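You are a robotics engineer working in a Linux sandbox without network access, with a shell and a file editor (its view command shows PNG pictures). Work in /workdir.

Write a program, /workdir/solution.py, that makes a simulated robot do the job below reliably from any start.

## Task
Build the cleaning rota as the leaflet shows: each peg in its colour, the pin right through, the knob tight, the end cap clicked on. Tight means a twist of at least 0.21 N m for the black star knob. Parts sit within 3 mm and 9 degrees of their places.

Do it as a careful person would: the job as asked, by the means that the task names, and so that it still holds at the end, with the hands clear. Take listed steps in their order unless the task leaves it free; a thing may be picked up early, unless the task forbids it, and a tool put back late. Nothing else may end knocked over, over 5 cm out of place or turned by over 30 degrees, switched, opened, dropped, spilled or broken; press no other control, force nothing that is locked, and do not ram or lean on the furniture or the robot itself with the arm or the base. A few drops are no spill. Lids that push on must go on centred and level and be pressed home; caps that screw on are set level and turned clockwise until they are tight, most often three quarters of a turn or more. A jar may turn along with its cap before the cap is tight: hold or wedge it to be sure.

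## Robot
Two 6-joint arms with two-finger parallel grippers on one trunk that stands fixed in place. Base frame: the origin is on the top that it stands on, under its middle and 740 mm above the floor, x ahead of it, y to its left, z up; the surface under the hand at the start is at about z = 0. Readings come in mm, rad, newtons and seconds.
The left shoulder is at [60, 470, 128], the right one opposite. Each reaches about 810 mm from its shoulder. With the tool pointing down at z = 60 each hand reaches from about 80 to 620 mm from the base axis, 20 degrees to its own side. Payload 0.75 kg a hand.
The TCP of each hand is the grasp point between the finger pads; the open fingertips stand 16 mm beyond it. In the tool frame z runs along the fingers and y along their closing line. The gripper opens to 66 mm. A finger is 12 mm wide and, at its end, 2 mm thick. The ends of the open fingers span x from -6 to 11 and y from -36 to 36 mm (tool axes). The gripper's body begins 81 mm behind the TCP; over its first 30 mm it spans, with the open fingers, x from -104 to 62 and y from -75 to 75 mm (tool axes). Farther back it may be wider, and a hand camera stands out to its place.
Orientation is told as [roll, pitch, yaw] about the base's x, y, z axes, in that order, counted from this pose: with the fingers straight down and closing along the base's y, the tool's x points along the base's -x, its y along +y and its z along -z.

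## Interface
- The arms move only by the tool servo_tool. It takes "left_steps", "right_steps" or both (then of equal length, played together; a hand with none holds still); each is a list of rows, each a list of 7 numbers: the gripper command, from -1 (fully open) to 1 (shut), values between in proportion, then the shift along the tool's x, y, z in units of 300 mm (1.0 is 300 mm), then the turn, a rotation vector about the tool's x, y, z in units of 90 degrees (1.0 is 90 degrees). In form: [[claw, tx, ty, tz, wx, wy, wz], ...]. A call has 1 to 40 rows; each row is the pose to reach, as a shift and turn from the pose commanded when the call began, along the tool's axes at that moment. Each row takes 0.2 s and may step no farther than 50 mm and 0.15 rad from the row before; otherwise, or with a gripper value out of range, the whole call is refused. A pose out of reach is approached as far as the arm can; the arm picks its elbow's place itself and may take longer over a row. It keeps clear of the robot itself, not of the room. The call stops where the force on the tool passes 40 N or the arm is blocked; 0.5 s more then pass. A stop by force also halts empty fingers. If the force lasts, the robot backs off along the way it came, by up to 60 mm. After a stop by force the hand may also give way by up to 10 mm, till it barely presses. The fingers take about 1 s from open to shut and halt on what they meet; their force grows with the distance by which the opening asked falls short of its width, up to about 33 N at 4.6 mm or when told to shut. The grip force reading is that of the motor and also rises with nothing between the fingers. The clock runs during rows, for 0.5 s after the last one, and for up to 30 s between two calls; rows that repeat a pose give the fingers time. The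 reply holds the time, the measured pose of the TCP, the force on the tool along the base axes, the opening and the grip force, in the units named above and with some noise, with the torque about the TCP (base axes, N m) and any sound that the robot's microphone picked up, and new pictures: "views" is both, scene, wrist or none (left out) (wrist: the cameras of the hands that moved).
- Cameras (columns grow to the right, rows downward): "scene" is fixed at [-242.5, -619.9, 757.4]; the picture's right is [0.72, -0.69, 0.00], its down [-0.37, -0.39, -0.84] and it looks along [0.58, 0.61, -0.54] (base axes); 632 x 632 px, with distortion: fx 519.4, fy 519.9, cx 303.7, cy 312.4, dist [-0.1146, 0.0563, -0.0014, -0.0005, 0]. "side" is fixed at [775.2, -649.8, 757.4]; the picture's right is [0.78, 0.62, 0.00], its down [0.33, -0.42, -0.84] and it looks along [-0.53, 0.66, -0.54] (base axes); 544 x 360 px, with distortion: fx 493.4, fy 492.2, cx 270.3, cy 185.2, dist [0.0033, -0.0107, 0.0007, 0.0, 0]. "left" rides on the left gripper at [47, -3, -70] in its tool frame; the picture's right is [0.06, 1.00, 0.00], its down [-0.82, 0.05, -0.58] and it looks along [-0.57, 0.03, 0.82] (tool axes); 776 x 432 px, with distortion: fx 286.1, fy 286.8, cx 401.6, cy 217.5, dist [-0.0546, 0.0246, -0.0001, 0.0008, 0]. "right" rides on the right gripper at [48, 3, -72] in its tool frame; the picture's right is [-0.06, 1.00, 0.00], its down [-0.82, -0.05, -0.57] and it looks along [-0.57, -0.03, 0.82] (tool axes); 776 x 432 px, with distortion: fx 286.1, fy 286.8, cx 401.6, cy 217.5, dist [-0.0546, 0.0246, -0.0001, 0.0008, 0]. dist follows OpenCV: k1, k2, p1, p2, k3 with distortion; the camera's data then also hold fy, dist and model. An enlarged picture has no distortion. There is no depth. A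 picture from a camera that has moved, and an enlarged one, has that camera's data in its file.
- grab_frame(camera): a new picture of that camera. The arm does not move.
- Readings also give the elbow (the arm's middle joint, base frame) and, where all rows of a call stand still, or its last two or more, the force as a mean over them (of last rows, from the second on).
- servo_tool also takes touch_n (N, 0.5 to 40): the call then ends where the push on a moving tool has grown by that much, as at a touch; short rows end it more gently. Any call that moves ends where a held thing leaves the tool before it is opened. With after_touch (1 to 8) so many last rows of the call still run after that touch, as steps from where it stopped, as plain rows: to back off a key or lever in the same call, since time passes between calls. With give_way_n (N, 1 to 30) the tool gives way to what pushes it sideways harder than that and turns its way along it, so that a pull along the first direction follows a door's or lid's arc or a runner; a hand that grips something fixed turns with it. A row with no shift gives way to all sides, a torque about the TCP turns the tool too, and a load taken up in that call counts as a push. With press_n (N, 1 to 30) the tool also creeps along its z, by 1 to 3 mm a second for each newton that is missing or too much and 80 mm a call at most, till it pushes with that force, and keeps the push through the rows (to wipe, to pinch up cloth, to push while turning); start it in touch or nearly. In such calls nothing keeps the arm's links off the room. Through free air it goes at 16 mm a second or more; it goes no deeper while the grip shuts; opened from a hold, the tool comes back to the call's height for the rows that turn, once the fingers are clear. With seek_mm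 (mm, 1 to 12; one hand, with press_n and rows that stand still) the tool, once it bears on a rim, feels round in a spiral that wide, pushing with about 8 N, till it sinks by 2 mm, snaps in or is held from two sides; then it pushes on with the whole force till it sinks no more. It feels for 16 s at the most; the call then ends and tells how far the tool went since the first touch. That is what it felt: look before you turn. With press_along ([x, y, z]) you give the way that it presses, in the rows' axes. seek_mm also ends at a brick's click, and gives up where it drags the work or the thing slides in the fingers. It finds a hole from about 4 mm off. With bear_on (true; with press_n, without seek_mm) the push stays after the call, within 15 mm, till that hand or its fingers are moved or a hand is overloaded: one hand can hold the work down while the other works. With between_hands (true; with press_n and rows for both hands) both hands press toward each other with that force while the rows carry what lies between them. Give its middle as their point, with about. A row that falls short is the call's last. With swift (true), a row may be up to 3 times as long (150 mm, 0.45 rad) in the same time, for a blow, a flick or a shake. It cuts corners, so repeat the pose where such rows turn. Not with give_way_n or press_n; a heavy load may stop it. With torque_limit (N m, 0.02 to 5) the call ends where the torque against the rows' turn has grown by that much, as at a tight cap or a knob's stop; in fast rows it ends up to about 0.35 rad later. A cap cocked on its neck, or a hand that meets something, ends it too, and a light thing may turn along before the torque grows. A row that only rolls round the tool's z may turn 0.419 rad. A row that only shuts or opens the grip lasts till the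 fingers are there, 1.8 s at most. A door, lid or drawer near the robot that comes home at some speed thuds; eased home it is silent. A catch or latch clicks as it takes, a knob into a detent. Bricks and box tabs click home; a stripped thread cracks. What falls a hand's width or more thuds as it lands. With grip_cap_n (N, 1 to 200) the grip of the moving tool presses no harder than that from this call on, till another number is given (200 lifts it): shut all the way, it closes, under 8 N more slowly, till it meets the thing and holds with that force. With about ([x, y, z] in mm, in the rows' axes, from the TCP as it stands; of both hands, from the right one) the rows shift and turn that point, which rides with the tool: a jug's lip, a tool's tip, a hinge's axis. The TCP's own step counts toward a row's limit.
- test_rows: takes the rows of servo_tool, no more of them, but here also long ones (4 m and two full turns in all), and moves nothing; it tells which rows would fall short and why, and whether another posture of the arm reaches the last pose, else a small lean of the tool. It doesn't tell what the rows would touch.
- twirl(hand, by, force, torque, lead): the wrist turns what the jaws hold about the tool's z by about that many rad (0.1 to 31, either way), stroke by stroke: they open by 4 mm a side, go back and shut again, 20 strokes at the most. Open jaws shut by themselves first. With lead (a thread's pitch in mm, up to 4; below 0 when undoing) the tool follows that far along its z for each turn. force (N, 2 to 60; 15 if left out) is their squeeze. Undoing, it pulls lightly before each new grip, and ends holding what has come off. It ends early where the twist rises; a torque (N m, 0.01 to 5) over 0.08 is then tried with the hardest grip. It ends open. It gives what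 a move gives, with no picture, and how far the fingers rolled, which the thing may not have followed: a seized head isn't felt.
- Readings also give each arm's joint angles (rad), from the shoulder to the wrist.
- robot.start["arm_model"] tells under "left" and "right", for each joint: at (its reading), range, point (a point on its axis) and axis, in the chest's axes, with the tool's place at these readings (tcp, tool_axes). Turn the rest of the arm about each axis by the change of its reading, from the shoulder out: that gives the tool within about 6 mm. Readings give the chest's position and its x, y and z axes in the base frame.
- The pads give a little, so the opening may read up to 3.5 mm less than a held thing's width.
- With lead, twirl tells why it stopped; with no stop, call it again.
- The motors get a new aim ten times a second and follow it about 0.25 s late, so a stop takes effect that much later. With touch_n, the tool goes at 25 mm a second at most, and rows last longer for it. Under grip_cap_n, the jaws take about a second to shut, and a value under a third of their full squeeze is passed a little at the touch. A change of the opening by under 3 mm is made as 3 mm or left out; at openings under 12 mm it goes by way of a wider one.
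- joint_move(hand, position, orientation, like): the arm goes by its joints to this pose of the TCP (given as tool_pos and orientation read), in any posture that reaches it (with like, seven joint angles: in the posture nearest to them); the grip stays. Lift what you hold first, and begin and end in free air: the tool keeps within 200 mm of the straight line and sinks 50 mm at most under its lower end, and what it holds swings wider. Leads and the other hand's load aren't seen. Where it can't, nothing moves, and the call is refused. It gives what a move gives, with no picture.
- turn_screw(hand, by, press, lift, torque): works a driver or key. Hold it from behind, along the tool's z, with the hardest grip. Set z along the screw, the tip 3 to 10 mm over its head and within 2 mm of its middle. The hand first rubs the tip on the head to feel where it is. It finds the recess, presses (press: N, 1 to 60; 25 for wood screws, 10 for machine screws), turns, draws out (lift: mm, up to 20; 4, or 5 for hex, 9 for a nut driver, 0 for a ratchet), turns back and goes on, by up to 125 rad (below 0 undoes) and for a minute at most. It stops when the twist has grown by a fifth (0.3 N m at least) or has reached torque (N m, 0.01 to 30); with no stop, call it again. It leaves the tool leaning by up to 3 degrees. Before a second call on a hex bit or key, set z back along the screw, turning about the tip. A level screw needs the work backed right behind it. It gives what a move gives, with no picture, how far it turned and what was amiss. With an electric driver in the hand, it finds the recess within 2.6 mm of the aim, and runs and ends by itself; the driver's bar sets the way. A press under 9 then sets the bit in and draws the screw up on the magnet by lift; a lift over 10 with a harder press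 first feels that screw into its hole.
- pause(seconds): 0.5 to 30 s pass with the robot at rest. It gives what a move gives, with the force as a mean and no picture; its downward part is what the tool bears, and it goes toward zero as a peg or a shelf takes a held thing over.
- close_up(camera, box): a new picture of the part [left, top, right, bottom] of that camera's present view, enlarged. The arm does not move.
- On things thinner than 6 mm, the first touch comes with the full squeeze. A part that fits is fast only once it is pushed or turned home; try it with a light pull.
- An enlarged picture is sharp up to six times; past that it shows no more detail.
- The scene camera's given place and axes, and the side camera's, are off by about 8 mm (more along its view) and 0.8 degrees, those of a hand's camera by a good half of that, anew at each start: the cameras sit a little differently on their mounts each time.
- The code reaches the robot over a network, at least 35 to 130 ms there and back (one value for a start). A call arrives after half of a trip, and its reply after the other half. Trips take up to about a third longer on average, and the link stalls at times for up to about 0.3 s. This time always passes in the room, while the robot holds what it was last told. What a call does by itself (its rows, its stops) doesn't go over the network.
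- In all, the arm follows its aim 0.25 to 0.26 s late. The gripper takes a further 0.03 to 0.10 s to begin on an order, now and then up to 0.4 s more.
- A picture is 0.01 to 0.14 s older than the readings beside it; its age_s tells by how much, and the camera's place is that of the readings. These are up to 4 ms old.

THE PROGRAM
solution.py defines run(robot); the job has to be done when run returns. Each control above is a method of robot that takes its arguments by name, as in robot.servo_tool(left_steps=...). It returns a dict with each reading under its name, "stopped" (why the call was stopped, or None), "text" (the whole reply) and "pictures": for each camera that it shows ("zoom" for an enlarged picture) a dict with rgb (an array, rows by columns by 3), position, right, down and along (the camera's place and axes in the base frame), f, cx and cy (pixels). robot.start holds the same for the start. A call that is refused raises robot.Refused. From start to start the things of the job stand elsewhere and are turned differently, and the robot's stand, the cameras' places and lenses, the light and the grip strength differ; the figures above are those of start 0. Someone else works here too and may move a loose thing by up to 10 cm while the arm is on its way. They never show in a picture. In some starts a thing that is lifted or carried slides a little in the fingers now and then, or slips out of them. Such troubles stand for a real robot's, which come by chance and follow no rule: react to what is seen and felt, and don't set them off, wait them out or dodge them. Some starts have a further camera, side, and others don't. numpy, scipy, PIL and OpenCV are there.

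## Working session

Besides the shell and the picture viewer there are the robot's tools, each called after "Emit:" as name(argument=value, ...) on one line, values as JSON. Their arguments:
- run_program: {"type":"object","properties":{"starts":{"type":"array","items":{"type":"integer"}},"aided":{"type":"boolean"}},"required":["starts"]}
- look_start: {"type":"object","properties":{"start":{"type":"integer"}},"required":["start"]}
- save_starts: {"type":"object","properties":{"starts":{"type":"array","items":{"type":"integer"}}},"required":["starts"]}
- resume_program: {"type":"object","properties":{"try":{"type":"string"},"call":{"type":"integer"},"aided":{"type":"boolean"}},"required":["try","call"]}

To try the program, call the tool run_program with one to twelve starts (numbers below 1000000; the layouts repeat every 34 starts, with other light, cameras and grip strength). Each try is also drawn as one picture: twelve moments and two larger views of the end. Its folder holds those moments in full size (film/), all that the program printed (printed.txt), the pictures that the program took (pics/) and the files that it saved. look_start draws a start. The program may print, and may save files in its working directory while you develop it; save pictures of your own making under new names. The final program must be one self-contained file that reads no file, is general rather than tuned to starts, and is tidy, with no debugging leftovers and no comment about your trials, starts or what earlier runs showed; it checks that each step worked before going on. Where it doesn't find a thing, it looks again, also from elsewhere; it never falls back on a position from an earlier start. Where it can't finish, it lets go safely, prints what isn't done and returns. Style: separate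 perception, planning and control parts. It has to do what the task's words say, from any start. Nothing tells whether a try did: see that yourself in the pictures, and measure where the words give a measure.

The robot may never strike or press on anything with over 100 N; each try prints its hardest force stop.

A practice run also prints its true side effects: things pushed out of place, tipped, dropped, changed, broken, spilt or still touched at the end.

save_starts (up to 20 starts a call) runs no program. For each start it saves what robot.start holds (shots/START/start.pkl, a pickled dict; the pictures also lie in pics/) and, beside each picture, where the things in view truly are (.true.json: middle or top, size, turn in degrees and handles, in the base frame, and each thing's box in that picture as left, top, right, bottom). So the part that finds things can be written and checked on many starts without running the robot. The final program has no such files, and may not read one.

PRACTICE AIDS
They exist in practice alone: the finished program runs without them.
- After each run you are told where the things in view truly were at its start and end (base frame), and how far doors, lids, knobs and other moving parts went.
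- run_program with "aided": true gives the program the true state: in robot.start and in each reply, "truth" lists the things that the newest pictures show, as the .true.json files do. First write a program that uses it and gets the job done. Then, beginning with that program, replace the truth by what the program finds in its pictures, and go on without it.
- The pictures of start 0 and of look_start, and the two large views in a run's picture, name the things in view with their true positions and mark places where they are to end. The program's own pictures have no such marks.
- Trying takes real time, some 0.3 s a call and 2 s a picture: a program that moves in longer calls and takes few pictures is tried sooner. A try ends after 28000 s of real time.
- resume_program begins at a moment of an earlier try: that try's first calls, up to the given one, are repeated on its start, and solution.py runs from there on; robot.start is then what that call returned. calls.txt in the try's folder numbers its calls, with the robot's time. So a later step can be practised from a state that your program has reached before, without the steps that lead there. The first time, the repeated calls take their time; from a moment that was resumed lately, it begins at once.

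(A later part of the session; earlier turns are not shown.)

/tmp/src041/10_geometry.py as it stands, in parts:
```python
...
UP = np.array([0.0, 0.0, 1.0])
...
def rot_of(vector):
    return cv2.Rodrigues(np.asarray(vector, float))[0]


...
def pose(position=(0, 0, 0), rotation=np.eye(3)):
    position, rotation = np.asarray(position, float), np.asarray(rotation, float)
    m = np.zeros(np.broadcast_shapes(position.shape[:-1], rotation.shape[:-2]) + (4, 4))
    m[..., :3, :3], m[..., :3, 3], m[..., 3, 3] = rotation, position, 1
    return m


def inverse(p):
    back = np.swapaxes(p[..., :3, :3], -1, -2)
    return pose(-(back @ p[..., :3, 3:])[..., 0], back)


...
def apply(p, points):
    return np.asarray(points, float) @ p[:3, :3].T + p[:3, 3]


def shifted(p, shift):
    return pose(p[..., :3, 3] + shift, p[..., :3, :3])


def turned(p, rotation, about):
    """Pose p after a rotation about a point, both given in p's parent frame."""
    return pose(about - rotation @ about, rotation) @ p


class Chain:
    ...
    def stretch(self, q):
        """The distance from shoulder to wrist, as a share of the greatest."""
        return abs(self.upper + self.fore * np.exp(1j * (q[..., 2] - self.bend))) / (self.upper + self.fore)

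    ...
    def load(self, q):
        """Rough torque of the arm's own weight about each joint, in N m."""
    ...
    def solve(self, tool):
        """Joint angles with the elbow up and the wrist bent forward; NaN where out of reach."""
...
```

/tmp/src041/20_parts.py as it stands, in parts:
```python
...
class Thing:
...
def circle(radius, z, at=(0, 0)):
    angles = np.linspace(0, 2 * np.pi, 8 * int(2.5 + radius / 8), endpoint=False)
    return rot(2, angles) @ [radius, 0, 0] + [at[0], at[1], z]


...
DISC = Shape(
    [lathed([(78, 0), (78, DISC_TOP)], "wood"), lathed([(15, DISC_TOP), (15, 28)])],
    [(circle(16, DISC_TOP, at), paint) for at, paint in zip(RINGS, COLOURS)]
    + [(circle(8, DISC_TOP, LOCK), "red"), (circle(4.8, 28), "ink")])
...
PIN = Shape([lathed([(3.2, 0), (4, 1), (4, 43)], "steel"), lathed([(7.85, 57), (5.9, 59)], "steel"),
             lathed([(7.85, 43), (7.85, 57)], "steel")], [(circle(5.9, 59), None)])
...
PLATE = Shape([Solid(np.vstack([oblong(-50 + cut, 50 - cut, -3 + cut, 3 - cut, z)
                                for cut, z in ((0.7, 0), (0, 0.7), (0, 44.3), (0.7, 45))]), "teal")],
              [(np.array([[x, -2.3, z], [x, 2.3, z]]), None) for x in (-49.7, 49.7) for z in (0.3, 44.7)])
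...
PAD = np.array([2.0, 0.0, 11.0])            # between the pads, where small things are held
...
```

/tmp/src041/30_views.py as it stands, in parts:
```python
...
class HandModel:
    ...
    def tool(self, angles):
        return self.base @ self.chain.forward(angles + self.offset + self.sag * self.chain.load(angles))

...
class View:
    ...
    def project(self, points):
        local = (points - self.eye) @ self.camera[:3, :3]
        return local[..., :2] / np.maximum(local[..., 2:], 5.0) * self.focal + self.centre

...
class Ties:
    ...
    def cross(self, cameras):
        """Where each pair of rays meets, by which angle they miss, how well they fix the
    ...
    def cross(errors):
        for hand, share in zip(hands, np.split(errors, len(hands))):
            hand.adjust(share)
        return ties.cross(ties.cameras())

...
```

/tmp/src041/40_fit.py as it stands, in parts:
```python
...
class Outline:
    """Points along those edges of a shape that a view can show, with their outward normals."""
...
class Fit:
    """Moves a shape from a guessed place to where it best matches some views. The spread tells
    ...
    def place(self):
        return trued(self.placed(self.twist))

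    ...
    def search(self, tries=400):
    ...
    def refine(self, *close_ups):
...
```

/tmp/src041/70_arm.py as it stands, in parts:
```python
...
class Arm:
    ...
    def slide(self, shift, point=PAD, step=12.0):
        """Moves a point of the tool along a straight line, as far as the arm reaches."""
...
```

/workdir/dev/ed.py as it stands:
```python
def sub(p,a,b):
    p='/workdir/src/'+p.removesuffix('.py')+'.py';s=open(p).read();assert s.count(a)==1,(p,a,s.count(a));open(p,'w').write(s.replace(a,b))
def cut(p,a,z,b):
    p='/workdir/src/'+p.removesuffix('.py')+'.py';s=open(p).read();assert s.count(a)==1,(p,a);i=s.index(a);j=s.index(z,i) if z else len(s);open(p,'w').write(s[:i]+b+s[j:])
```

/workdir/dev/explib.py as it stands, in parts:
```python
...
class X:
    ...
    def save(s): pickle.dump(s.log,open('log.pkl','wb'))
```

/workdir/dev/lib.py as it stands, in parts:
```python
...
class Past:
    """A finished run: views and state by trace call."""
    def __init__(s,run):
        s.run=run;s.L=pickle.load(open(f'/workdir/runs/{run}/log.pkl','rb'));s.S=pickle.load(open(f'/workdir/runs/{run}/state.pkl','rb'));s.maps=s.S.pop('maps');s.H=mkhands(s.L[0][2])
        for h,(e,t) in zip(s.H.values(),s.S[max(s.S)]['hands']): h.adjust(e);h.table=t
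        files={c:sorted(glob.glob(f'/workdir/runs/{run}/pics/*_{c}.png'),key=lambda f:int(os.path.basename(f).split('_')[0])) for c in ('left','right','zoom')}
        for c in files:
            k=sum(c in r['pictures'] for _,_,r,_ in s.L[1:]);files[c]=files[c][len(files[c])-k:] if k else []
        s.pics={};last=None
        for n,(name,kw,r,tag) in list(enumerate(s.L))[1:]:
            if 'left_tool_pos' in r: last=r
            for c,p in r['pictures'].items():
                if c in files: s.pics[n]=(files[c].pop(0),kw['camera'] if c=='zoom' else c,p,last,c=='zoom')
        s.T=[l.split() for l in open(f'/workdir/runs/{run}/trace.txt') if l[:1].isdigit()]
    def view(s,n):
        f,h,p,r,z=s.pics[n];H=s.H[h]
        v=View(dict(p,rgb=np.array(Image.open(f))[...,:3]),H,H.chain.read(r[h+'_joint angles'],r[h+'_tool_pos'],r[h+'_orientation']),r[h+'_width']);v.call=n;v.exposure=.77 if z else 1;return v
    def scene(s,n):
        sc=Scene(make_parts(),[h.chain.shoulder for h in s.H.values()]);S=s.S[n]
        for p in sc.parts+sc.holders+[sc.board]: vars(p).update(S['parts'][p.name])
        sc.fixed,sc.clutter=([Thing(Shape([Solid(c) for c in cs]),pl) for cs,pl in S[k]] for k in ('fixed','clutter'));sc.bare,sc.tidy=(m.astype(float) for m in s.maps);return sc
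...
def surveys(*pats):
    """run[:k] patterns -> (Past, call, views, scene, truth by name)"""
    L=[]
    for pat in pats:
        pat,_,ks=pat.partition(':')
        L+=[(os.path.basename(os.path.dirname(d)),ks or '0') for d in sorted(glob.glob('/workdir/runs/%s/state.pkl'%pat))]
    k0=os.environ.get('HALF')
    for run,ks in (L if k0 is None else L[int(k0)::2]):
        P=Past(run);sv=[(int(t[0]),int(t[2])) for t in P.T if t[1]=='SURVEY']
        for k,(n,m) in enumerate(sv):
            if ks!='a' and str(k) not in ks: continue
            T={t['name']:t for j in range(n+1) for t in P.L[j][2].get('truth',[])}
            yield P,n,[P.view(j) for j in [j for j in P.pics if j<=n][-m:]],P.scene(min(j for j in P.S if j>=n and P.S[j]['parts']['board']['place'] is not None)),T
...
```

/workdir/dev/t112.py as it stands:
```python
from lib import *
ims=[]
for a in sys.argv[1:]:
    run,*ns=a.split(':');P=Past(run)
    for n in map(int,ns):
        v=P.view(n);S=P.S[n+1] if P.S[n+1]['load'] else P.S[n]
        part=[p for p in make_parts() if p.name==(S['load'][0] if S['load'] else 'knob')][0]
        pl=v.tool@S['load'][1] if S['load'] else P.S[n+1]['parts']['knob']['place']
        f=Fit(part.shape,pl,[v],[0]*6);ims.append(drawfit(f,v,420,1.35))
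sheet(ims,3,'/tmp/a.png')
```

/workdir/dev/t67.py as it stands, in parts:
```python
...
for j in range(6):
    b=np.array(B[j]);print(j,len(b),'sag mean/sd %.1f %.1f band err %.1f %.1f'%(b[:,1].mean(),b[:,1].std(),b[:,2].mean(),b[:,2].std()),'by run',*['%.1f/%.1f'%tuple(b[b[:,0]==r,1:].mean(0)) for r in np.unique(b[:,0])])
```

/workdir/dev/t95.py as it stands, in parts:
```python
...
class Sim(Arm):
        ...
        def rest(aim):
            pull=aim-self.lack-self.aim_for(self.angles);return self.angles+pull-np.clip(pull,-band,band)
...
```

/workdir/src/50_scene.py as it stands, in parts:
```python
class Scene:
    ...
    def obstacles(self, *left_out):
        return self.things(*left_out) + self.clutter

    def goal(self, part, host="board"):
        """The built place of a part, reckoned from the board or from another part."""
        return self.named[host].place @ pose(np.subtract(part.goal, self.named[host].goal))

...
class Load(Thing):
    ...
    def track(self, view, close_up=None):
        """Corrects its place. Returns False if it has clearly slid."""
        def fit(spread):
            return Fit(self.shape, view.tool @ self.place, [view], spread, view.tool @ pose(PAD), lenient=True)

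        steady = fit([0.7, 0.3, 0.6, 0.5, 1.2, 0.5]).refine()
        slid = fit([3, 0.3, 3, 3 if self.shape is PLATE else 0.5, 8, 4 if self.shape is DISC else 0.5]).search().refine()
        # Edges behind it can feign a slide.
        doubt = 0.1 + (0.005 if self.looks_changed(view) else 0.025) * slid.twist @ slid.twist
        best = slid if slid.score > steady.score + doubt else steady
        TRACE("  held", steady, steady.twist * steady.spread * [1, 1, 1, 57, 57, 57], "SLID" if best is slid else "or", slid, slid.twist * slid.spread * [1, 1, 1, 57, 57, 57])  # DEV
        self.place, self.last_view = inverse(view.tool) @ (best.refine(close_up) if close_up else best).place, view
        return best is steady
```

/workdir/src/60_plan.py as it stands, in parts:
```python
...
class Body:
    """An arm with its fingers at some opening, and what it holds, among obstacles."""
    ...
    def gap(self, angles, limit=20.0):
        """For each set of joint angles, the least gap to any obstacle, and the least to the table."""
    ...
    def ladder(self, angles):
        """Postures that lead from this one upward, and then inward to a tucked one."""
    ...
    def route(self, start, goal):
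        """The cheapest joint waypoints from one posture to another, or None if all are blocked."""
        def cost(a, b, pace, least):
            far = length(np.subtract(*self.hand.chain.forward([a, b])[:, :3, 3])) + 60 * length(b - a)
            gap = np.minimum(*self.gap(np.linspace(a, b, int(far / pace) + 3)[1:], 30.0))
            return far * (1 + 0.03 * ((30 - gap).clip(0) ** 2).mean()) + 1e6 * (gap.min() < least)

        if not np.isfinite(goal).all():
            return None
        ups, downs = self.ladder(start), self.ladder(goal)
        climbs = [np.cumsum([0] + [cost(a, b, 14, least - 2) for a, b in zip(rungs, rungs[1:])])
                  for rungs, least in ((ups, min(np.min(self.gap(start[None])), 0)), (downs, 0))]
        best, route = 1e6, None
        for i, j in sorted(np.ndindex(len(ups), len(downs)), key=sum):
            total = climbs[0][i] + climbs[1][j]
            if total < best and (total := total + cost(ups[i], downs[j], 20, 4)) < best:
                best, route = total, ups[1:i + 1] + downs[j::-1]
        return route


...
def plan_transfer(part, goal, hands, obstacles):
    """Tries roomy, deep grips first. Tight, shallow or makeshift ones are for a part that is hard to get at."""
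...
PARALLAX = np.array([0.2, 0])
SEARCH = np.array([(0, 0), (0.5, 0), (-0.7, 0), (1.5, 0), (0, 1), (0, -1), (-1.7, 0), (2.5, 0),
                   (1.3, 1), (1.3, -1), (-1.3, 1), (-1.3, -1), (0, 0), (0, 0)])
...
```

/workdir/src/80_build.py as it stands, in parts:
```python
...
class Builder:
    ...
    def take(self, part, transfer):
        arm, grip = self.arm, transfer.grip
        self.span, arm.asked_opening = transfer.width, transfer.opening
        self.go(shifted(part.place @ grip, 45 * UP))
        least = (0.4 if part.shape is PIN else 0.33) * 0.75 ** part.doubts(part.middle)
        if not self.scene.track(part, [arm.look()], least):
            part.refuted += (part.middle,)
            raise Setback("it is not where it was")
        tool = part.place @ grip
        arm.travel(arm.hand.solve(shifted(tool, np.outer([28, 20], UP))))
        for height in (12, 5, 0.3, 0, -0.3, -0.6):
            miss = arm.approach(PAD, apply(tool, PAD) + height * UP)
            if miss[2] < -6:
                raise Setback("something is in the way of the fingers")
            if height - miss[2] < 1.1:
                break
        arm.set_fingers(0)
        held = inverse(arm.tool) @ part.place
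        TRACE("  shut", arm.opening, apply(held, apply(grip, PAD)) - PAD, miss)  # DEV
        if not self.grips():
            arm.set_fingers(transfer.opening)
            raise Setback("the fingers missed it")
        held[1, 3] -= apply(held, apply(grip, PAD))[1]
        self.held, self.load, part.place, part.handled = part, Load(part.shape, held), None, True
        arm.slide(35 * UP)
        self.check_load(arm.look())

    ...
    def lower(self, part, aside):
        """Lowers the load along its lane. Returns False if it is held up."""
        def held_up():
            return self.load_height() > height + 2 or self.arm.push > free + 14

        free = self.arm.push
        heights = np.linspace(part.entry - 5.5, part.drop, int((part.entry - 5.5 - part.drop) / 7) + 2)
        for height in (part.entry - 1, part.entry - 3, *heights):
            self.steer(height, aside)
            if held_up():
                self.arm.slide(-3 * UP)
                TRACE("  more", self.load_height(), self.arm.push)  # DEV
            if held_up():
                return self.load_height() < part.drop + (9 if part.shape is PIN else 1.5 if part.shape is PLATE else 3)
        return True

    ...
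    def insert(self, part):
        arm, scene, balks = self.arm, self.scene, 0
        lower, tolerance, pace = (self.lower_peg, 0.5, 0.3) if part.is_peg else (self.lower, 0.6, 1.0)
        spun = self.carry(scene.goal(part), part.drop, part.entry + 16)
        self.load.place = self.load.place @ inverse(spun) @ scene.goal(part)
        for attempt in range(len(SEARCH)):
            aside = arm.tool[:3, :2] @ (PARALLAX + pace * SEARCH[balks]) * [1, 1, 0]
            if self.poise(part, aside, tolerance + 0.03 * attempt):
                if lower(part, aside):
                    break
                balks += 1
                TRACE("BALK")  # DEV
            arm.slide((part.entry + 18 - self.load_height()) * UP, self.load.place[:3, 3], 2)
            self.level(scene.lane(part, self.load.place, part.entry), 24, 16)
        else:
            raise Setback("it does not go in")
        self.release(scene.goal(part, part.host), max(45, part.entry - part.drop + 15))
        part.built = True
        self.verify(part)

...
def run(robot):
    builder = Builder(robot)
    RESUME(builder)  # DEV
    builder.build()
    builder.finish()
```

```bash
cd /workdir; cat > dev/pl.sh <<'E'
for d in /workdir/runs/$1*; do echo ${d##*/} $(grep -E "ERR|BALK|SETBACK|STOP|PLATE|^[0-9]+ end|SLID|CRASH" $d/trace.txt | awk '{if($2=="ERR")printf "\n E%s%s",$3,$4; else if($2=="end")printf " z%s%s |",$6,$8; else if($2=="PLATE") printf " P%s",$4; else if($2=="held") printf " S%s",$1; else printf " %s%s",$2,$1}'); done
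E
ls runs | tail -3; bash dev/pl.sh '04[45]'
```

```text
045_start79
045_start84
045_start99
045_start41 E[0,0] P37.0 z41t0 | E[1.5,0] P0.0 BALK103 BALK119 BALK134 BALK149 BALK168 S176 BALK191 BALK205 BALK219 BALK233 BALK247 S250 BALK277 SETBACK279 z23t0 | E[-1.5,0] P37.0 z41t0 | E[0,1] P0.0 z41t0 | E[0,-1] P-0.0 BALK422 S425 BALK440 S443 z41t0 |
045_start46 E[0,0] P45.0 BALK73 z41t0 | E[1.5,0] P0.0 S125 z41t0 | E[-1.5,0] P0.0 z41t0 | E[0,1] P0.0 z41t0 | E[0,-1] P-0.0 BALK219 S222 BALK239 z41t0 |
045_start70 E[0,0] P0.0 P15.0 z41t0 | E[1.5,0] P0.0 BALK128 S131 z41t0 | E[-1.5,0] P-0.0 z41t0 | E[0,1] P0.0 BALK202 S205 z41t0 | E[0,-1] P0.0 z41t0 |
045_start79 E[0,0] P0.0 z41t0 | E[1.5,0] P-0.0 z41t0 | E[-1.5,0] P-0.0 z41t0 | E[0,1] P0.0 z41t0 | E[0,-1] P-0.0 z41t0 |
045_start84 E[0,0] P45.0 z41t0 | E[1.5,0] P-15.0 z41t0 | E[-1.5,0] P-15.0 z41t0 | E[0,1] P-15.0 z41t0 | E[0,-1] P-15.0 z41t0 |
045_start99 E[0,0] P0.0 S61 SETBACK61 z23t0 | E[1.5,0] P0.0 P0.0 z41t0 | E[-1.5,0] P0.0 BALK195 S198 BALK225 BALK240 BALK256 BALK272 BALK299 BALK314 BALK340 BALK355 S363 SETBACK365 z23t0 | E[0,1] P0.0 z41t0 | E[0,-1] P-0.0 BALK478 S481 BALK497 BALK513 S516 BALK532 BALK547 BALK562 BALK577 BALK592 BALK607 BALK622 BALK637 BALK652 SETBACK654 S657 z23t0 |
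```

```bash
cd /workdir; awk '$1>=50 && $1<=64 || $1>=175 && $1<=226' runs/045_start99/trace.txt | grep -v "track board" | cut -c1-125; echo; awk '$1>=84 && $1<=135' runs/045_start41/trace.txt | grep -v "track board\|down [12][0-9][. ]*[0-9]* .* [0-9]\.[0-9]$" | cut -c1-125; cd dev; python3 t112.py 045_start99:61:186:198:215 045_start41:94:110
```

```text
50 SURVEY 24
50 found spa 0.70 dis 0.86 poi 0.88 pin 0.50 red 0.97 ora 0.89 yel 1.04 gre 0.80 blu 1.05 pur 0.82 bla 0.73 whi 0.68 col 0.66
50 ERR [0, 0]
52 PLATE right 0.0 1.5 relay t46 cpu29
54   track plate  #1 s0.68 v0.82 [0.1 0 -0.1 0 0 -0.1]
59   shut 4.8 [0.0 0.1 0.3] [-0.2 0 -0.4]
61   held #2 s0.53 v0.72 [-0.2 0.1 0.5 -0.1 -0.8 -0.2] SLID #3 s0.70 v0.72 [-0.6 -0.1 2.0 0.8 -2.2 -0.2]
61 SETBACK there is no free way
63   held #4 s0.73 v0.72 [0 0 0.2 0.2 -0.1 -0.1] or #5 s0.73 v0.72 [0 -0.1 0.3 0.3 -0.1 -0.1]
178   shut 5.0 [-1.0 -0.5 -1.0] [0.9 -0.7 0.4]
180   held #24 s0.59 v0.59 [0.3 0.4 -0.1 -0.6 0.3 0.3] or #25 s0.53 v0.56 [-0.3 0 0.2 1.2 0.4 0.3]
182   held #26 s0.54 v0.67 [-0.1 0 0.3 -0.7 -0.2 -0.2] or #27 s0.55 v0.67 [-0.2 0 0.4 -0.8 -0.3 -0.2]
183   down 27 0.78 0.66 0.55 -1.5
184   down 24 -0.55 -0.92 0.57 0.9
185   down 21 -0.29 -0.54 0.34 2.1
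187   held #29 s0.64 v0.59 [0.0 0.1 -0.2 0.2 0.1 0.1] or #30 s0.65 v0.60 [0.0 0 -0.1 0 0.1 0.1]
188   down 18.5 -0.42 0.35 -0.05 4.2
189   down 16.8 -0.18 0.23 -0.37 4.5
190   down 14 0.09 -0.17 -0.01 4.0
191   down 12 -0.06 0.30 -1.42 9.7
192   down 9.5 -5.02 -0.01 -2.65 10.9
193   more 10.8 11.6
194   down 5.2 -5.17 0.41 -4.71 10.0
195   more 9.9 22.0
195 BALK
198   held #32 s0.42 v0.55 [-0.2 -0.2 0.2 0 0.5 0.7] SLID #33 s0.58 v0.61 [-3.2 -0.4 -1.3 -0.5 -0.8 0.7]
201   held #34 s0.58 v0.53 [-0.2 0 -0.6 0 -1.0 0.3] or #35 s0.72 v0.58 [0.1 0.4 6.9 0.3 5.4 -0.8]
202   down 27 -0.14 0.11 -0.35 4.6
203   down 24 0.05 0.19 -0.19 4.2
204   down 21 -0.23 0.50 -0.23 5.0
206   held #37 s0.45 v0.53 [0.1 0.1 -0.1 0 -0.1 0.2] or #38 s0.57 v0.61 [-1.7 -0.1 -1.7 -1.2 -6.5 0.1]
207   down 18.5 -0.20 -0.81 0.04 3.9
208   down 16.8 0.23 -0.89 0.60 3.4
209   down 15.9 0.53 -0.96 1.11 0.3
210   down 15.3 0.55 -0.77 1.28 1.8
213   held #40 s0.52 v0.53 [0.1 -0.2 0.1 0.1 0.3 0] or #41 s0.57 v0.61 [-0.2 -0.4 -3.3 -0.5 -0.8 0.2]
214   down 27 -0.14 0.37 -0.39 4.8
215   down 24 -0.17 -0.17 -0.19 4.3
216   down 21 0.34 -0.39 0.97 3.7
218   held #43 s0.51 v0.53 [-0.1 0 0 0.1 0.1 0] or #44 s0.55 v0.62 [0.1 0.3 5.7 0.1 3.1 -0.9]
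219   down 18.5 -0.31 0.05 0.02 4.8
220   down 16.8 -0.10 0.14 0.07 5.0
221   down 14 0.25 -0.55 -0.13 5.2
222   down 12 0.22 -0.80 -0.21 5.0
223   down 9.5 -3.75 -0.67 -1.61 10.1
224   down 5.2 -3.94 -0.63 -4.93 10.7
225   more 10.1 25.2
225 BALK

85   shut 4.9 [0.1 0.2 -0.3] [-0.1 0.2 0.5]
87   held #12 s0.70 v0.59 [-0.2 -0.5 -0.2 0.6 0.2 -0.4] or #13 s0.71 v0.59 [-1.2 -0.1 2.2 -0.2 -1.7 -0.2]
89   held #14 s0.69 v0.59 [0.1 -0.2 -0.2 0.7 0.1 0] or #15 s0.69 v0.58 [0.1 -0.1 -0.2 0.8 0.2 0]
91   down 24 -0.18 -0.23 1.68 -0.4
94   held #17 s0.73 v0.59 [0 0.1 0 -0.3 0 0] or #18 s0.73 v0.60 [-0.7 0.4 1.6 -1.2 -1.2 0.1]
99   more 12.8 10.3
100   down 9.5 -6.19 1.47 -2.61 11.1
101   more 11.1 16.7
102   down 5.2 -5.37 1.88 -5.21 6.6
103   more 10.3 17.7
103 BALK
106   held #20 s0.63 v0.57 [0.4 -0.1 0.4 0.6 2.6 0.2] or #21 s0.71 v0.58 [-0.1 -0.1 -0.6 0.4 3.9 0]
111   held #23 s0.61 v0.57 [0.0 -0.2 0 0.8 -0.1 -0.1] or #24 s0.69 v0.57 [-0.5 -0.2 -0.9 0.7 1.2 -0.2]
114   down 14 -0.36 -1.23 0.75 -1.0
116   down 9.5 -5.33 1.64 -2.39 9.7
117   more 10.6 13.2
118   down 5.2 -5.08 2.20 -4.79 10.2
119   more 10.1 19.4
119 BALK
122   held #26 s0.52 v0.57 [0.2 0.1 0.6 0.1 1.8 0.1] or #27 s0.63 v0.55 [-1.0 -0.5 -0.1 2.5 3.3 -0.2]
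127   held #29 s0.52 v0.57 [-0.1 0 -0.1 0 0.2 -0.1] or #30 s0.67 v0.63 [-1.4 0.2 -3.3 -2.9 4.0 -0.1]
132   down 9.5 -4.15 1.06 -1.84 9.6
133   down 5.2 -4.54 0.97 -4.66 10.0
134   more 9.5 18.1
134 BALKTraceback (most recent call last):
  File "/workdir/dev/t112.py", line 6, in <module>
    v=P.view(n);S=P.S[n+1] if P.S[n+1]['load'] else P.S[n]
  File "/workdir/dev/lib.py", line 42, in view
    f,h,p,r,z=s.pics[n];H=s.H[h]
              ~~~~~~^^^
KeyError: 215
```

View /tmp/a.png

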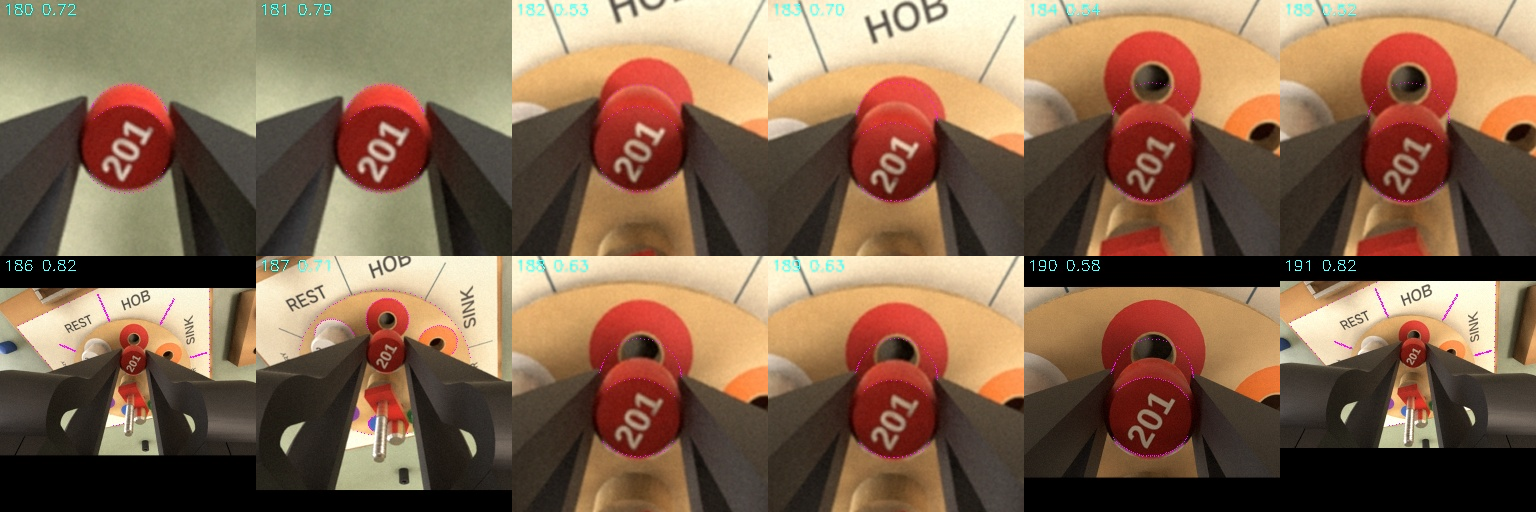

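```bash
cd /workdir/dev; cat > t127.py <<'E'
from lib import *
ims=[]
for a in sys.argv[1:]:
    run,*ns=a.split(':');P=Past(run)
    for n in map(int,ns):
        v=P.view(n);S=P.S[n];pl=v.tool@S['load'][1];B=S['parts']['board']['place'];e=np.sign(S['load'][1][0,0])
        c=v.project(apply(pl,[e*25,0,20]));k=3.2*287/v.focal[0];W,H=250,800
        im=cv2.warpAffine(v.rgb,np.array([[k,0,W/2-k*c[0]],[0,k,H/2.5-k*c[1]]]),(W,H),flags=cv2.INTER_CUBIC)
        f=lambda p:tuple(int(a) for a in np.rint((p-c)*k+[W/2,H/2.5]))
        for p in v.project(Outline(PLATE,pl,v).points): cv2.circle(im,f(p),1,(255,0,255),-1)
        for p in v.project(apply(B,[[x,123+y,28] for x in np.linspace(-50.7,50.7,21) for y in (-3.7,3.7,-7.2,7.2)])): cv2.circle(im,f(p),1,(0,255,0),-1)
        cv2.putText(im,'%s %d'%(run[9:],n),(3,15),0,.5,(255,0,0));ims.append(im)
Image.fromarray(np.hstack(ims)).save('/tmp/a.png')
E
python3 t127.py 045_start99:180:186:217 045_start41:87:93:110
```

```text
(no output)
```

View /tmp/a.png

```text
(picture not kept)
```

```bash
cd /workdir/dev; sed -n '/^class HandModel/,/^class View/p' ../src/30_views.py; sed -n '/^def calibrate/,$p' ../src/30_views.py; cat > t128.py <<'E'
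from lib import *
for d in sorted(sum((glob.glob('/workdir/runs/%s/state.pkl'%p) for p in sys.argv[1:]),[])):
    run=d.split('/')[-2];S=pickle.load(open(d,'rb'));T=[l.split() for l in open(f'/workdir/runs/{run}/trace.txt') if l[:1].isdigit()];o=[];on=False
    def ys(n):
        h=S[n]['load'][1];e=np.sign(h[0,0]);return '%.1f/%.1f'%tuple(apply(h,[[50*e,0,0],[-50*e,0,0]])[:,1])
    for t in T:
        n=int(t[0])
        if t[1]=='PLATE': on='relay' not in t;o+=['|'+t[2][0]]*on
        if not on: continue
        if t[1]=='shut' and S[n]['load']: o.append('(%s %s)'%(ys(n),ys(n+2)))
        if t[1]=='down' and t[2]==('14' if run>'044' else '9.0'): o.append(ys(n))
        if t[1]=='BALK': o[-1]+='B'
    print(run[1:3]+'_'+run[9:],' '.join(o).replace('0.','.')[:420])
E
python3 t128.py '039*' '04[015]*'
```

```text
class HandModel:
    """Where a hand and its camera truly are for given joint readings."""

    SPREAD = np.r_[np.radians([1, 0.5, 0.5, 2.5, 1.5, 2.5]), np.radians([0, 0.02, 0.05, 0.1, 0.1, 0]),
                   3, 3, 6, np.radians([0.35, 0.35, 0.35]), 2, 2, 1, np.radians([0.4, 0.4, 0])]

    def __init__(self, chain, mount):
        self.chain, self.given_mount = chain, mount
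        self.adjust(np.zeros(len(self.SPREAD)))

    def adjust(self, errors):
        """Takes the errors of joints, sag, camera mount and arm base, in units of SPREAD."""
        self.errors = errors
        self.offset, self.sag, shift, turn, slide, lean = np.split(errors * self.SPREAD, [6, 12, 15, 18, 21])
        self.mount = self.given_mount @ pose(shift, rot_of(turn))
        self.base = turned(pose(slide), rot_of(lean), self.chain.shoulder)

    def tool(self, angles):
        return self.base @ self.chain.forward(angles + self.offset + self.sag * self.chain.load(angles))

    def camera(self, angles):
        return self.tool(angles) @ self.mount

    def as_read(self, shift):
        """A true shift, in the axes that the readings are given in."""
        return shift @ self.base[:3, :3] @ rot(2, self.offset[0])

    def solve(self, tool):
        angles = self.chain.solve(inverse(self.base) @ tool) - self.offset
        return angles - self.sag * self.chain.load(angles)


class View:
def calibrate(hands, views, board=None):
    """Fits the hand models so that all views agree with each other and with the height of the
    board's sheet. Returns the points that the views share."""
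    ties, nudge = Ties(views), 1e-3

    def cross(errors):
        for hand, share in zip(hands, np.split(errors, len(hands))):
            hand.adjust(share)
        return ties.cross(ties.cameras())

    errors = np.concatenate([hand.errors for hand in hands])
    for scale in np.geomspace(0.05 if board is None else 0.004, 0.001, 7):
        points, miss, grip, sound = cross(errors)
        level = sound & (abs(points[:, 2] - BOARD_TOP) < 8) & (board is not None)
        if board is not None:
            level &= (abs(apply(inverse(board), points)[:, :2]) < 105).all(1)
        tries = [cross(errors + step) for step in nudge * np.eye(len(errors) + 1)[:, 1:]]
        tries = np.array([np.r_[t[1][sound], (grip * (t[0][:, 2] - BOARD_TOP))[level]] for t in tries])
        slopes, change = (tries[1:] - tries[0]) / nudge, 0 * errors
        for _ in range(12):
            weighted = slopes * 0.2 * scale ** 2 / (scale ** 2 + (tries[0] + change @ slopes) ** 2) ** 2
            change = -np.linalg.solve(weighted @ slopes.T + np.eye(len(errors)), weighted @ tries[0] + errors)
        errors = errors + change
    points, miss, grip, sound = cross(errors)
    for view in views:
        view.locate()
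    return points[sound & (abs(miss) < 0.0015) & (grip > 3e-4)]
39_21 |l (-.1/.3 -.2/-.0) -.3/-.1
39_23 |l (.4/.2 -.3/.4) -.4/.3
39_24 |l (.2/.2 .2/.1) .2/.0
39_25 |l (-.1/.8 .2/-.0) .2/-.1
39_26 |l (-.4/.2 -.2/.2) -.1/.2 |l (-.2/.2 -.7/-.6) -.4/.1
39_28 |l (.1/-.3 .0/-.6) -.1/-1.0B -.1/-.9
39_30 |l (-.2/-.7 .1/-.2) .1/-.1
40_10 |l (-.2/.1 -.0/-.1) .0/-.2
40_11 |l (-.3/.2 -.5/.1) -.7/-.2B -.5/.1B -.4/.1
40_12 |l (.0/-.5 -.0/-.2) -.0/-.2
40_18 |l (.1/-.4 -.3/-.5) -.3/-.6
40_31 |l (.0/-.0 -.1/-.0) -2.1/-2.0B -3.7/-3.3B -6.0/-5.6B -6.4/-6.0B -6.5/-6.2B -1.8/-9.6B -1.5/-1.1B
40_32 |l (.0/-.4 -.2/-.1) -.2/-.2
40_33 |l (-.4/.2 -.2/-.0) -.0/-.0
41_36 |l (.0/-.1 .5/-.7) .5/-.7B .6/-.7B .7/-.7B .7/-.8 |l (.3/-.1 .3/-.6) .4/-.6B .5/-.5B .5/-.6
41_45 |l (-.1/-.0 -.2/.1) -.3/.1
41_47 |l (-.1/-.2 -.4/-.7) -.2/-.8
41_50 |l (-.4/-.4 -.9/-.2) -.8/-.3
41_53 |l (-.2/-.5 -.2/-.2) .1/.1
41_60 |l (-.5/-.2 -.2/-.0) .0/-.1
41_65 |l (-.0/-.2 -.4/.2) -.5/.1
45_41 |l (-.6/.3 -.1/.1) .1/-.0 |l (.3/-.3 -.8/-.7) -1.2/-1.1B -2.1/-2.5B -2.0/-2.6B -1.1/-1.8B -.2/-1.0B -.1/-.2B .1/-1.3B .2/-1.2B -.2/-1.9B -1.4/-3.1B -1.5/-1.6B |l (.0/.3 -.0/-.0) .1/-.4 |l (-.1/.2 -.3/-.3) -.3/-.4 |l (.2/.2 -.2/-.7) -1.4/-1.1B -2.5/-2.4B -.7/-.2
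45_46 |l (-.6/-.4 .3/.5) .2/.5B .3/.5 |l (.0/.4 .1/.4) .0/.4 |l (.1/-.1 -.0/.2) .0/.2 |l (.0/.2 -.2/-.0) -.1/.2 |l (-.0/-.2 -.0/.3) -.8/-.4B -.6/.1B -.8/-.6
45_70 |l (-.2/.3 .0/-.1) .3/-.1 |l (.1/.2 .1/.3) .1/.0B -.6/-1.0 |l (.3/.0 -.0/.1) .1/-.0 |l (-.2/.2 -.2/.0) -.6/-.7B .2/-.2 |l (-.0/-.1 -.1/-.5) .1/-.1
45_79 |l (-.1/.1 -.2/.1) -.3/-.1 |l (-.4/.3 -.1/.2) -.2/.1 |l (-.3/.4 -.4/-.0) -.2/.1 |l (-.1/-.1 -.5/-.1) -.3/-.1 |l (.0/-.5 .2/-.5) -.1/-.4
45_84 |l (-.5/.1 -.5/-.2) -.5/-.3 |l (-.4/.1 -.2/.1) .2/.3 |l (-.3/.1 .2/.5) -.1/-.0 |l (.1/-.2 .1/-.0) .2/.4 |l (.1/.2 .2/.2) .3/.5
45_99 |l (.1/-.5 -.3/.2) -.3/.1 |l (.1/.0 1.0/.4) 1.3/.9B 1.7/-.5B 1.8/-.7B 1.4/-1.0B 1.8/-.6B 1.2/-.9B .7/-1.4B 1.7/.0B 1.6/.1B |l (.3/-.5 .1/-.0) -.3/.2 |l (-.0/.1 .7/.6) 1.3/.8B 1.4/1.1B 1.9/1.7B 1.1/.9B 1.4/.4B 1.0/.2B 1.2/.7B 1.3/.6B 1.4/.3B 1.3/.5B 1.1/.2B 1.3/.5B
```

```bash
cd /workdir/dev; for d in ../runs/045*; do awk '/down 14 /{s=""} /down (12|9.5|5.2|1.0) /{s=s" "$3":"$6} /more/{s=s" M"} /track plate/{if(s!="")print s; s=""} /BALK/{s=""}' $d/trace.txt; done | paste - - | cut -c1-130; cat > t129.py <<'E'
from lib import *
P=Past('045_start99');H=list(P.H.values());sc=P.scene(52);p=sc.named['plate'];t=plan_transfer(p,sc.goal(p),H,sc.obstacles(p));print(t.rest[:3,3],t.cost)
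sc=P.scene(61);load=Thing(PLATE,P.S[61]['load'][1]);b=Body(H[1],15,sc.obstacles(),load);q=P.view(61).read
g=H[1].solve(shifted(t.rest,25*UP)@inverse(load.place));print(q,g)
for l in (b.ladder(q),b.ladder(g)):
    print(len(l),b.gap(np.array(l)),H[1].chain.stretch(np.array(l)))
    for a,c in zip(l,l[1:]): print(np.min(b.gap(np.linspace(a,c,12))).round(),end=' ')
print([[np.min(b.gap(np.linspace(a,c,30))).round() for a in b.ladder(q)] for c in b.ladder(g)])
E
python3 t129.py
```

```text
 12:-0.43 9.5:0.81 5.2:0.59 1.0:0.50	 12:-0.27 9.5:1.20 5.2:-0.51 1.0:-0.55
 12:-0.37 9.5:-1.96 5.2:0.29 1.0:-1.34	 12:0.39 9.5:0.45 5.2:0.25 1.0:0.51
 12:0.59 9.5:0.38 5.2:1.57 1.0:0.06	 12:1.17 9.5:0.21 5.2:-1.33 1.0:0.03
 12:-0.19 9.5:0.55 5.2:-0.02 1.0:0.15	 12:0.37 9.5:0.42 5.2:-0.51 1.0:0.20
 12:-0.47 9.5:1.42 5.2:-0.94 1.0:-0.22	 12:-0.02 9.5:0.04 5.2:2.76 1.0:0.00
 12:-2.08 M 9.5:-3.85 M 5.2:-2.94 M 1.0:-2.80 M	 12:0.15 9.5:0.93 5.2:-0.49 1.0:0.16
 12:0.27 9.5:0.35 5.2:-0.72 1.0:0.36	 12:-0.59 9.5:0.30 5.2:-0.75 1.0:-0.08
 12:-0.08 9.5:0.12 5.2:-0.58 1.0:0.99	 12:0.34 9.5:-0.65 5.2:-0.85 1.0:0.57
 12:0.20 9.5:0.58 5.2:0.19 1.0:0.98	 12:-0.53 9.5:-0.60 5.2:0.31 1.0:0.47
 12:-0.75 9.5:-0.33 5.2:-0.72 1.0:0.37	 12:0.29 9.5:2.21 5.2:0.98 1.0:1.38
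 12:0.29 9.5:-0.14 5.2:-1.17 1.0:-0.01	 12:-0.05 9.5:0.98 5.2:-0.11 1.0:0.54
 12:-0.45 9.5:0.78 5.2:0.14 1.0:-0.77	 12:-0.01 9.5:0.49 5.2:-0.39 1.0:-0.56
 12:-0.32 9.5:-0.09 5.2:-0.98 1.0:-0.02	 12:-0.05 9.5:-0.27 5.2:-0.45 1.0:-0.31
[85. 70.  0.] 1.4501140092683564
[ 0.75  0.67  1.02  0.06  1.46 -0.68] [ 1.5   0.74  0.95  0.02  1.44 -1.6 ]
6 (array([20., 20., 20., 20., 20., 20.]), array([ 43.05,  68.04, 103.04, 142.94, 202.8 , 190.91])) [0.92 0.93 0.95 0.94 0.93 0.7 ]
20.0 20.0 20.0 20.0 20.0 6 (array([  3.57,   3.53,   3.63,  -9.  , -51.56,  20.  ]), array([ 25.  ,  49.95,  84.96, 124.94, 184.92, 190.78])) [0.93 0.94 0.96 0.95 0.93 0.7 ]
4.0 4.0 -9.0 -52.0 -52.0 [[np.float64(4.0), np.float64(4.0), np.float64(4.0), np.float64(4.0), np.float64(4.0), np.float64(4.0)], [np.float64(4.0), np.float64(4.0), np.float64(4.0), np.float64(4.0), np.float64(4.0), np.float64(4.0)], [np.float64(4.0), np.float64(4.0), np.float64(4.0), np.float64(4.0), np.float64(4.0), np.float64(4.0)], [np.float64(-9.0), np.float64(-9.0), np.float64(-9.0), np.float64(-9.0), np.float64(-9.0), np.float64(-9.0)], [np.float64(-52.0), np.float64(-52.0), np.float64(-52.0), np.float64(-52.0), np.float64(-52.0), np.float64(-52.0)], [np.float64(20.0), np.float64(20.0), np.float64(20.0), np.float64(20.0), np.float64(20.0), np.float64(20.0)]]
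```

```bash
cd /workdir/dev; cat > e_.py <<'E'
from ed import *
sub('50_scene','''        """Corrects its place. Returns False if it has clearly slid."""
        def fit(spread):
            return Fit(self.shape, view.tool @ self.place, [view], spread, view.tool @ pose(PAD), lenient=True)

        steady = fit([0.7, 0.3, 0.6, 0.5, 1.2, 0.5]).refine()
        slid = fit([3, 0.3, 3, 3 if self.shape is PLATE else 0.5, 8, 4 if self.shape is DISC else 0.5]).search().refine()
''','''        """Corrects its place; a plate stays in the plane of the pads. Returns False if it has clearly slid."""
        def fit(spread):
            spread = np.multiply(spread, [1, 0, 1, 0, 1, 0] if self.shape is PLATE else 1)
            return Fit(self.shape, view.tool @ self.place, [view], spread, view.tool @ pose(PAD), lenient=True)

        steady = fit([0.7, 0.3, 0.6, 0.5, 1.2, 0.5]).refine()
        slid = fit([3, 0.3, 3, 0.5, 8, 4 if self.shape is DISC else 0.5]).search().refine()
''')
sub('80_build','''        held[1, 3] -= apply(held, apply(grip, PAD))[1]
''','''        # The pads centre what they take, and square what is flat.
        if part.shape is PLATE:
            held = turned(held, rot_of(np.cross(held[:3, 1], [0, held[1, 1], 0])), PAD)
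        held[1, 3] -= apply(held, apply(grip, PAD))[1]
''')
sub('80_build','''            if held_up():
                self.arm.slide(-3 * UP)''','''            if held_up() and not part.dive:
                self.arm.slide(-3 * UP)''')
sub('80_build','''(9 if part.shape is PIN else 1.5 if part.shape is PLATE else 3)''','''(9 if part.shape is PIN else 1.5 if part.dive else 3)''')
sub('80_build','''        for attempt in range(len(SEARCH)):
            aside = arm.tool[:3, :2] @ (PARALLAX + pace * SEARCH[balks]) * [1, 1, 0]''','''        search = pace * (SEARCH[:, ::-1] if part.dive else SEARCH)
        for attempt in range(len(search)):
            aside = arm.tool[:3, :2] @ (PARALLAX + search[balks]) * [1, 1, 0]''')
sub('60_plan','''        best, route = 1e6, None
''','''        best, route, margin = 1e6, None, np.clip(self.gap(np.array([start, goal]))[0].min() - 1, 0.5, 4)
''')
sub('60_plan','cost(ups[i], downs[j], 20, 4)','cost(ups[i], downs[j], 20, margin)')
E
python3 e_.py; cd ..; awk '$1>=1020 && $1<=1180' runs/041_start60/trace.txt | grep -E "down (1[0-5]|[0-9])[. ]|BALK|dip" | cut -c1-60 | awk '{printf "%s | ", ($2=="dip"? "d"$6 : ($2=="BALK"? "BALK\n" : $3": "$4" "$5" "$6" f"$7))}' | cut -c1-420
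```

```text
15.5: -0.01 0.16 -0.44 f5.8 | d-0.02 | 13.7: 0.24 -0.04 0.09 f3.5 | d-0.10 | 11.9: 0.09 -0.06 -0.31 f4.3 | d0.08 | 10.2: 0.59 0.15 0.25 f5.1 | d0.17 | 8.4: 0.55 0.25 -0.27 f4.3 | d0.34 | 6.7: 0.33 0.95 -0.11 f3.4 | d0.56 | BALK
 | 15.5: 0.30 -0.59 -0.03 f4.7 | 15: 0.25 -0.77 1.07 f0.8 | 15.5: -0.23 0.34 -0.08 f4.7 | d0.08 | 13.7: -0.04 -0.27 -0.17 f4.1 | d0.11 | 11.9: 0.29 -0.24 0.19 f4.9 | d0.22 | 10.2: 0.75 -0.10 -0.32 f4.2 | d0.30 | 8.4: 0.61 0.29 0.07 f5.0 | d0.39 | 6.7: 1.10 0.13 -0.24 f4.5 | d0.65 | BALK
 | 15.5: -0.26 0.30 0.10 f4.6 | d-0.19 | 13.7: -0.03 0.06 0.54 f3.4 | d-0.03 | 11.9: 0.35 -0.56 -0.36 f2.8 | d-0.06 | 10.2: -0.20 -0.39 -0.00 f3.6 | d0.11 | 8.4: 0.13 -0.09 -0.24 f4.5 | d-0.03 | 6.7: 0.02 0.41 0.15 f3.7 | d0.27 | BALK
 | 15.5: 0.07 -0.27 -0.45 f5.3 | d-0.23 | 13.7: -0.42 0.37 -0.08 f4.7 | d-0.24 | 11.9: -0.11 0.07 -0.10 f4.0 | d0.00 | 10.2: 0.31 0.40 -0.13 f5.0 | d-0.05 | 8.4: 0.46 0.56 -0.82 f5.3 | d-0.03 | 6.7: 0.71 0.99 -0.57 f5.2 | d0.08 | 4.9: 1.05 1.22 -0.07 f4.1 | d0.27 | BALK
 | 15.5: -0.04 -0.34 0.43 f4.1 | d-0.21 | 13.7: -0.25 -0.05 0.46 f4.7 | d-0.12 | 11.9: -0.17 -0.01 0.05 f4.4 | d-0.13 | 10.2: 0.44 -0.14 1.14 f3.1 | d-0.05 | 8.4: 0.04 0.41 0.50 f5.0 | d0.06 | 6.7: 0.42 0.35 -0.24 f4.7 | d0.14 | 4.9: 0.74 1.00 -0.27 f5.4 | d0.33 | BALK
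 | 15.5: 0.36 0.39 -0.13 f5.2 | d-0.04 | 13.7: 0.15 0.23 0.54 f4.1 | d-0.05 | 11.9: 0.12 -0.00 0.04 f5.6 | d-0.00 | 10.2: 0.55 0.42 -0.53 f4.6 | d0.05 | 8.4: 0.16 0.57 0.43 f4.4 | d0.25 | 6.7: 0.46 0.50 -0.30 f4.3 | d0.28 | 4.9: 0.59 0.57 -0.43 f5.2 | d0.35 | 3.2: 0.76 0.93 -0.69 f4.5 | d0.16 | 1.4: 0.82 1.10 -0.14 f4.9 | 
```

```bash
cd /workdir/dev; cat > t130.py <<'E'
import pickle,glob,sys
for f in sorted(sum((glob.glob('/workdir/runs/%s/log.pkl'%p) for p in sys.argv[1:]),[])):
    L=pickle.load(open(f,'rb'));T=[l.split() for l in open(f.replace('log.pkl','trace.txt')) if l[0].isdigit()];o=[];d=[];h=None;cur=''
    for t in T:
        if t[1]=='down':
            h=float(t[2])
            if h>14.5: d=[]
        if t[1]=='dip': d.append(float(t[5]))
        if t[1].isupper() and t[1] not in('BALK','STOP','SOUND','SETBACK','SURVEY','END'): cur=t[1][:3].lower();d=[]
        if t[1]=='BALK':
            tr=[x['tilt'] for x in L[int(t[0])][2].get('truth',[]) if 'disc' in x['name']]
            o.append('%s@%.0f'%(cur,h)+(':%.2f t%s'%(d[-1]-d[0],tr[0] if tr else '?') if d else ''))
    if o: print(f.split('/')[-2][1:3]+'_'+f.split('/')[-2][9:],' | '.join(o))
E
python3 t130.py '039*' '04[01]*'
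```

```text
39_26 pin@25
39_28 dis@40 | kno@25 | kno@25 | kno@25 | kno@25 | kno@25 | kno@25 | kno@25 | pla@7
40_11 pla@7 | pla@1
40_31 pla@9 | pla@9 | pla@9 | pla@9 | pla@9 | pla@1 | pla@1
40_32 red@14:0.42 t0
41_36 pla@1 | pla@1 | pla@1 | pla@4 | pla@1
41_50 dis@46 | dis@46
41_60 blu@7:0.58 t0 | blu@7:0.57 t0 | blu@7:0.46 t0 | blu@5:0.50 t0 | blu@5:0.54 t0
```

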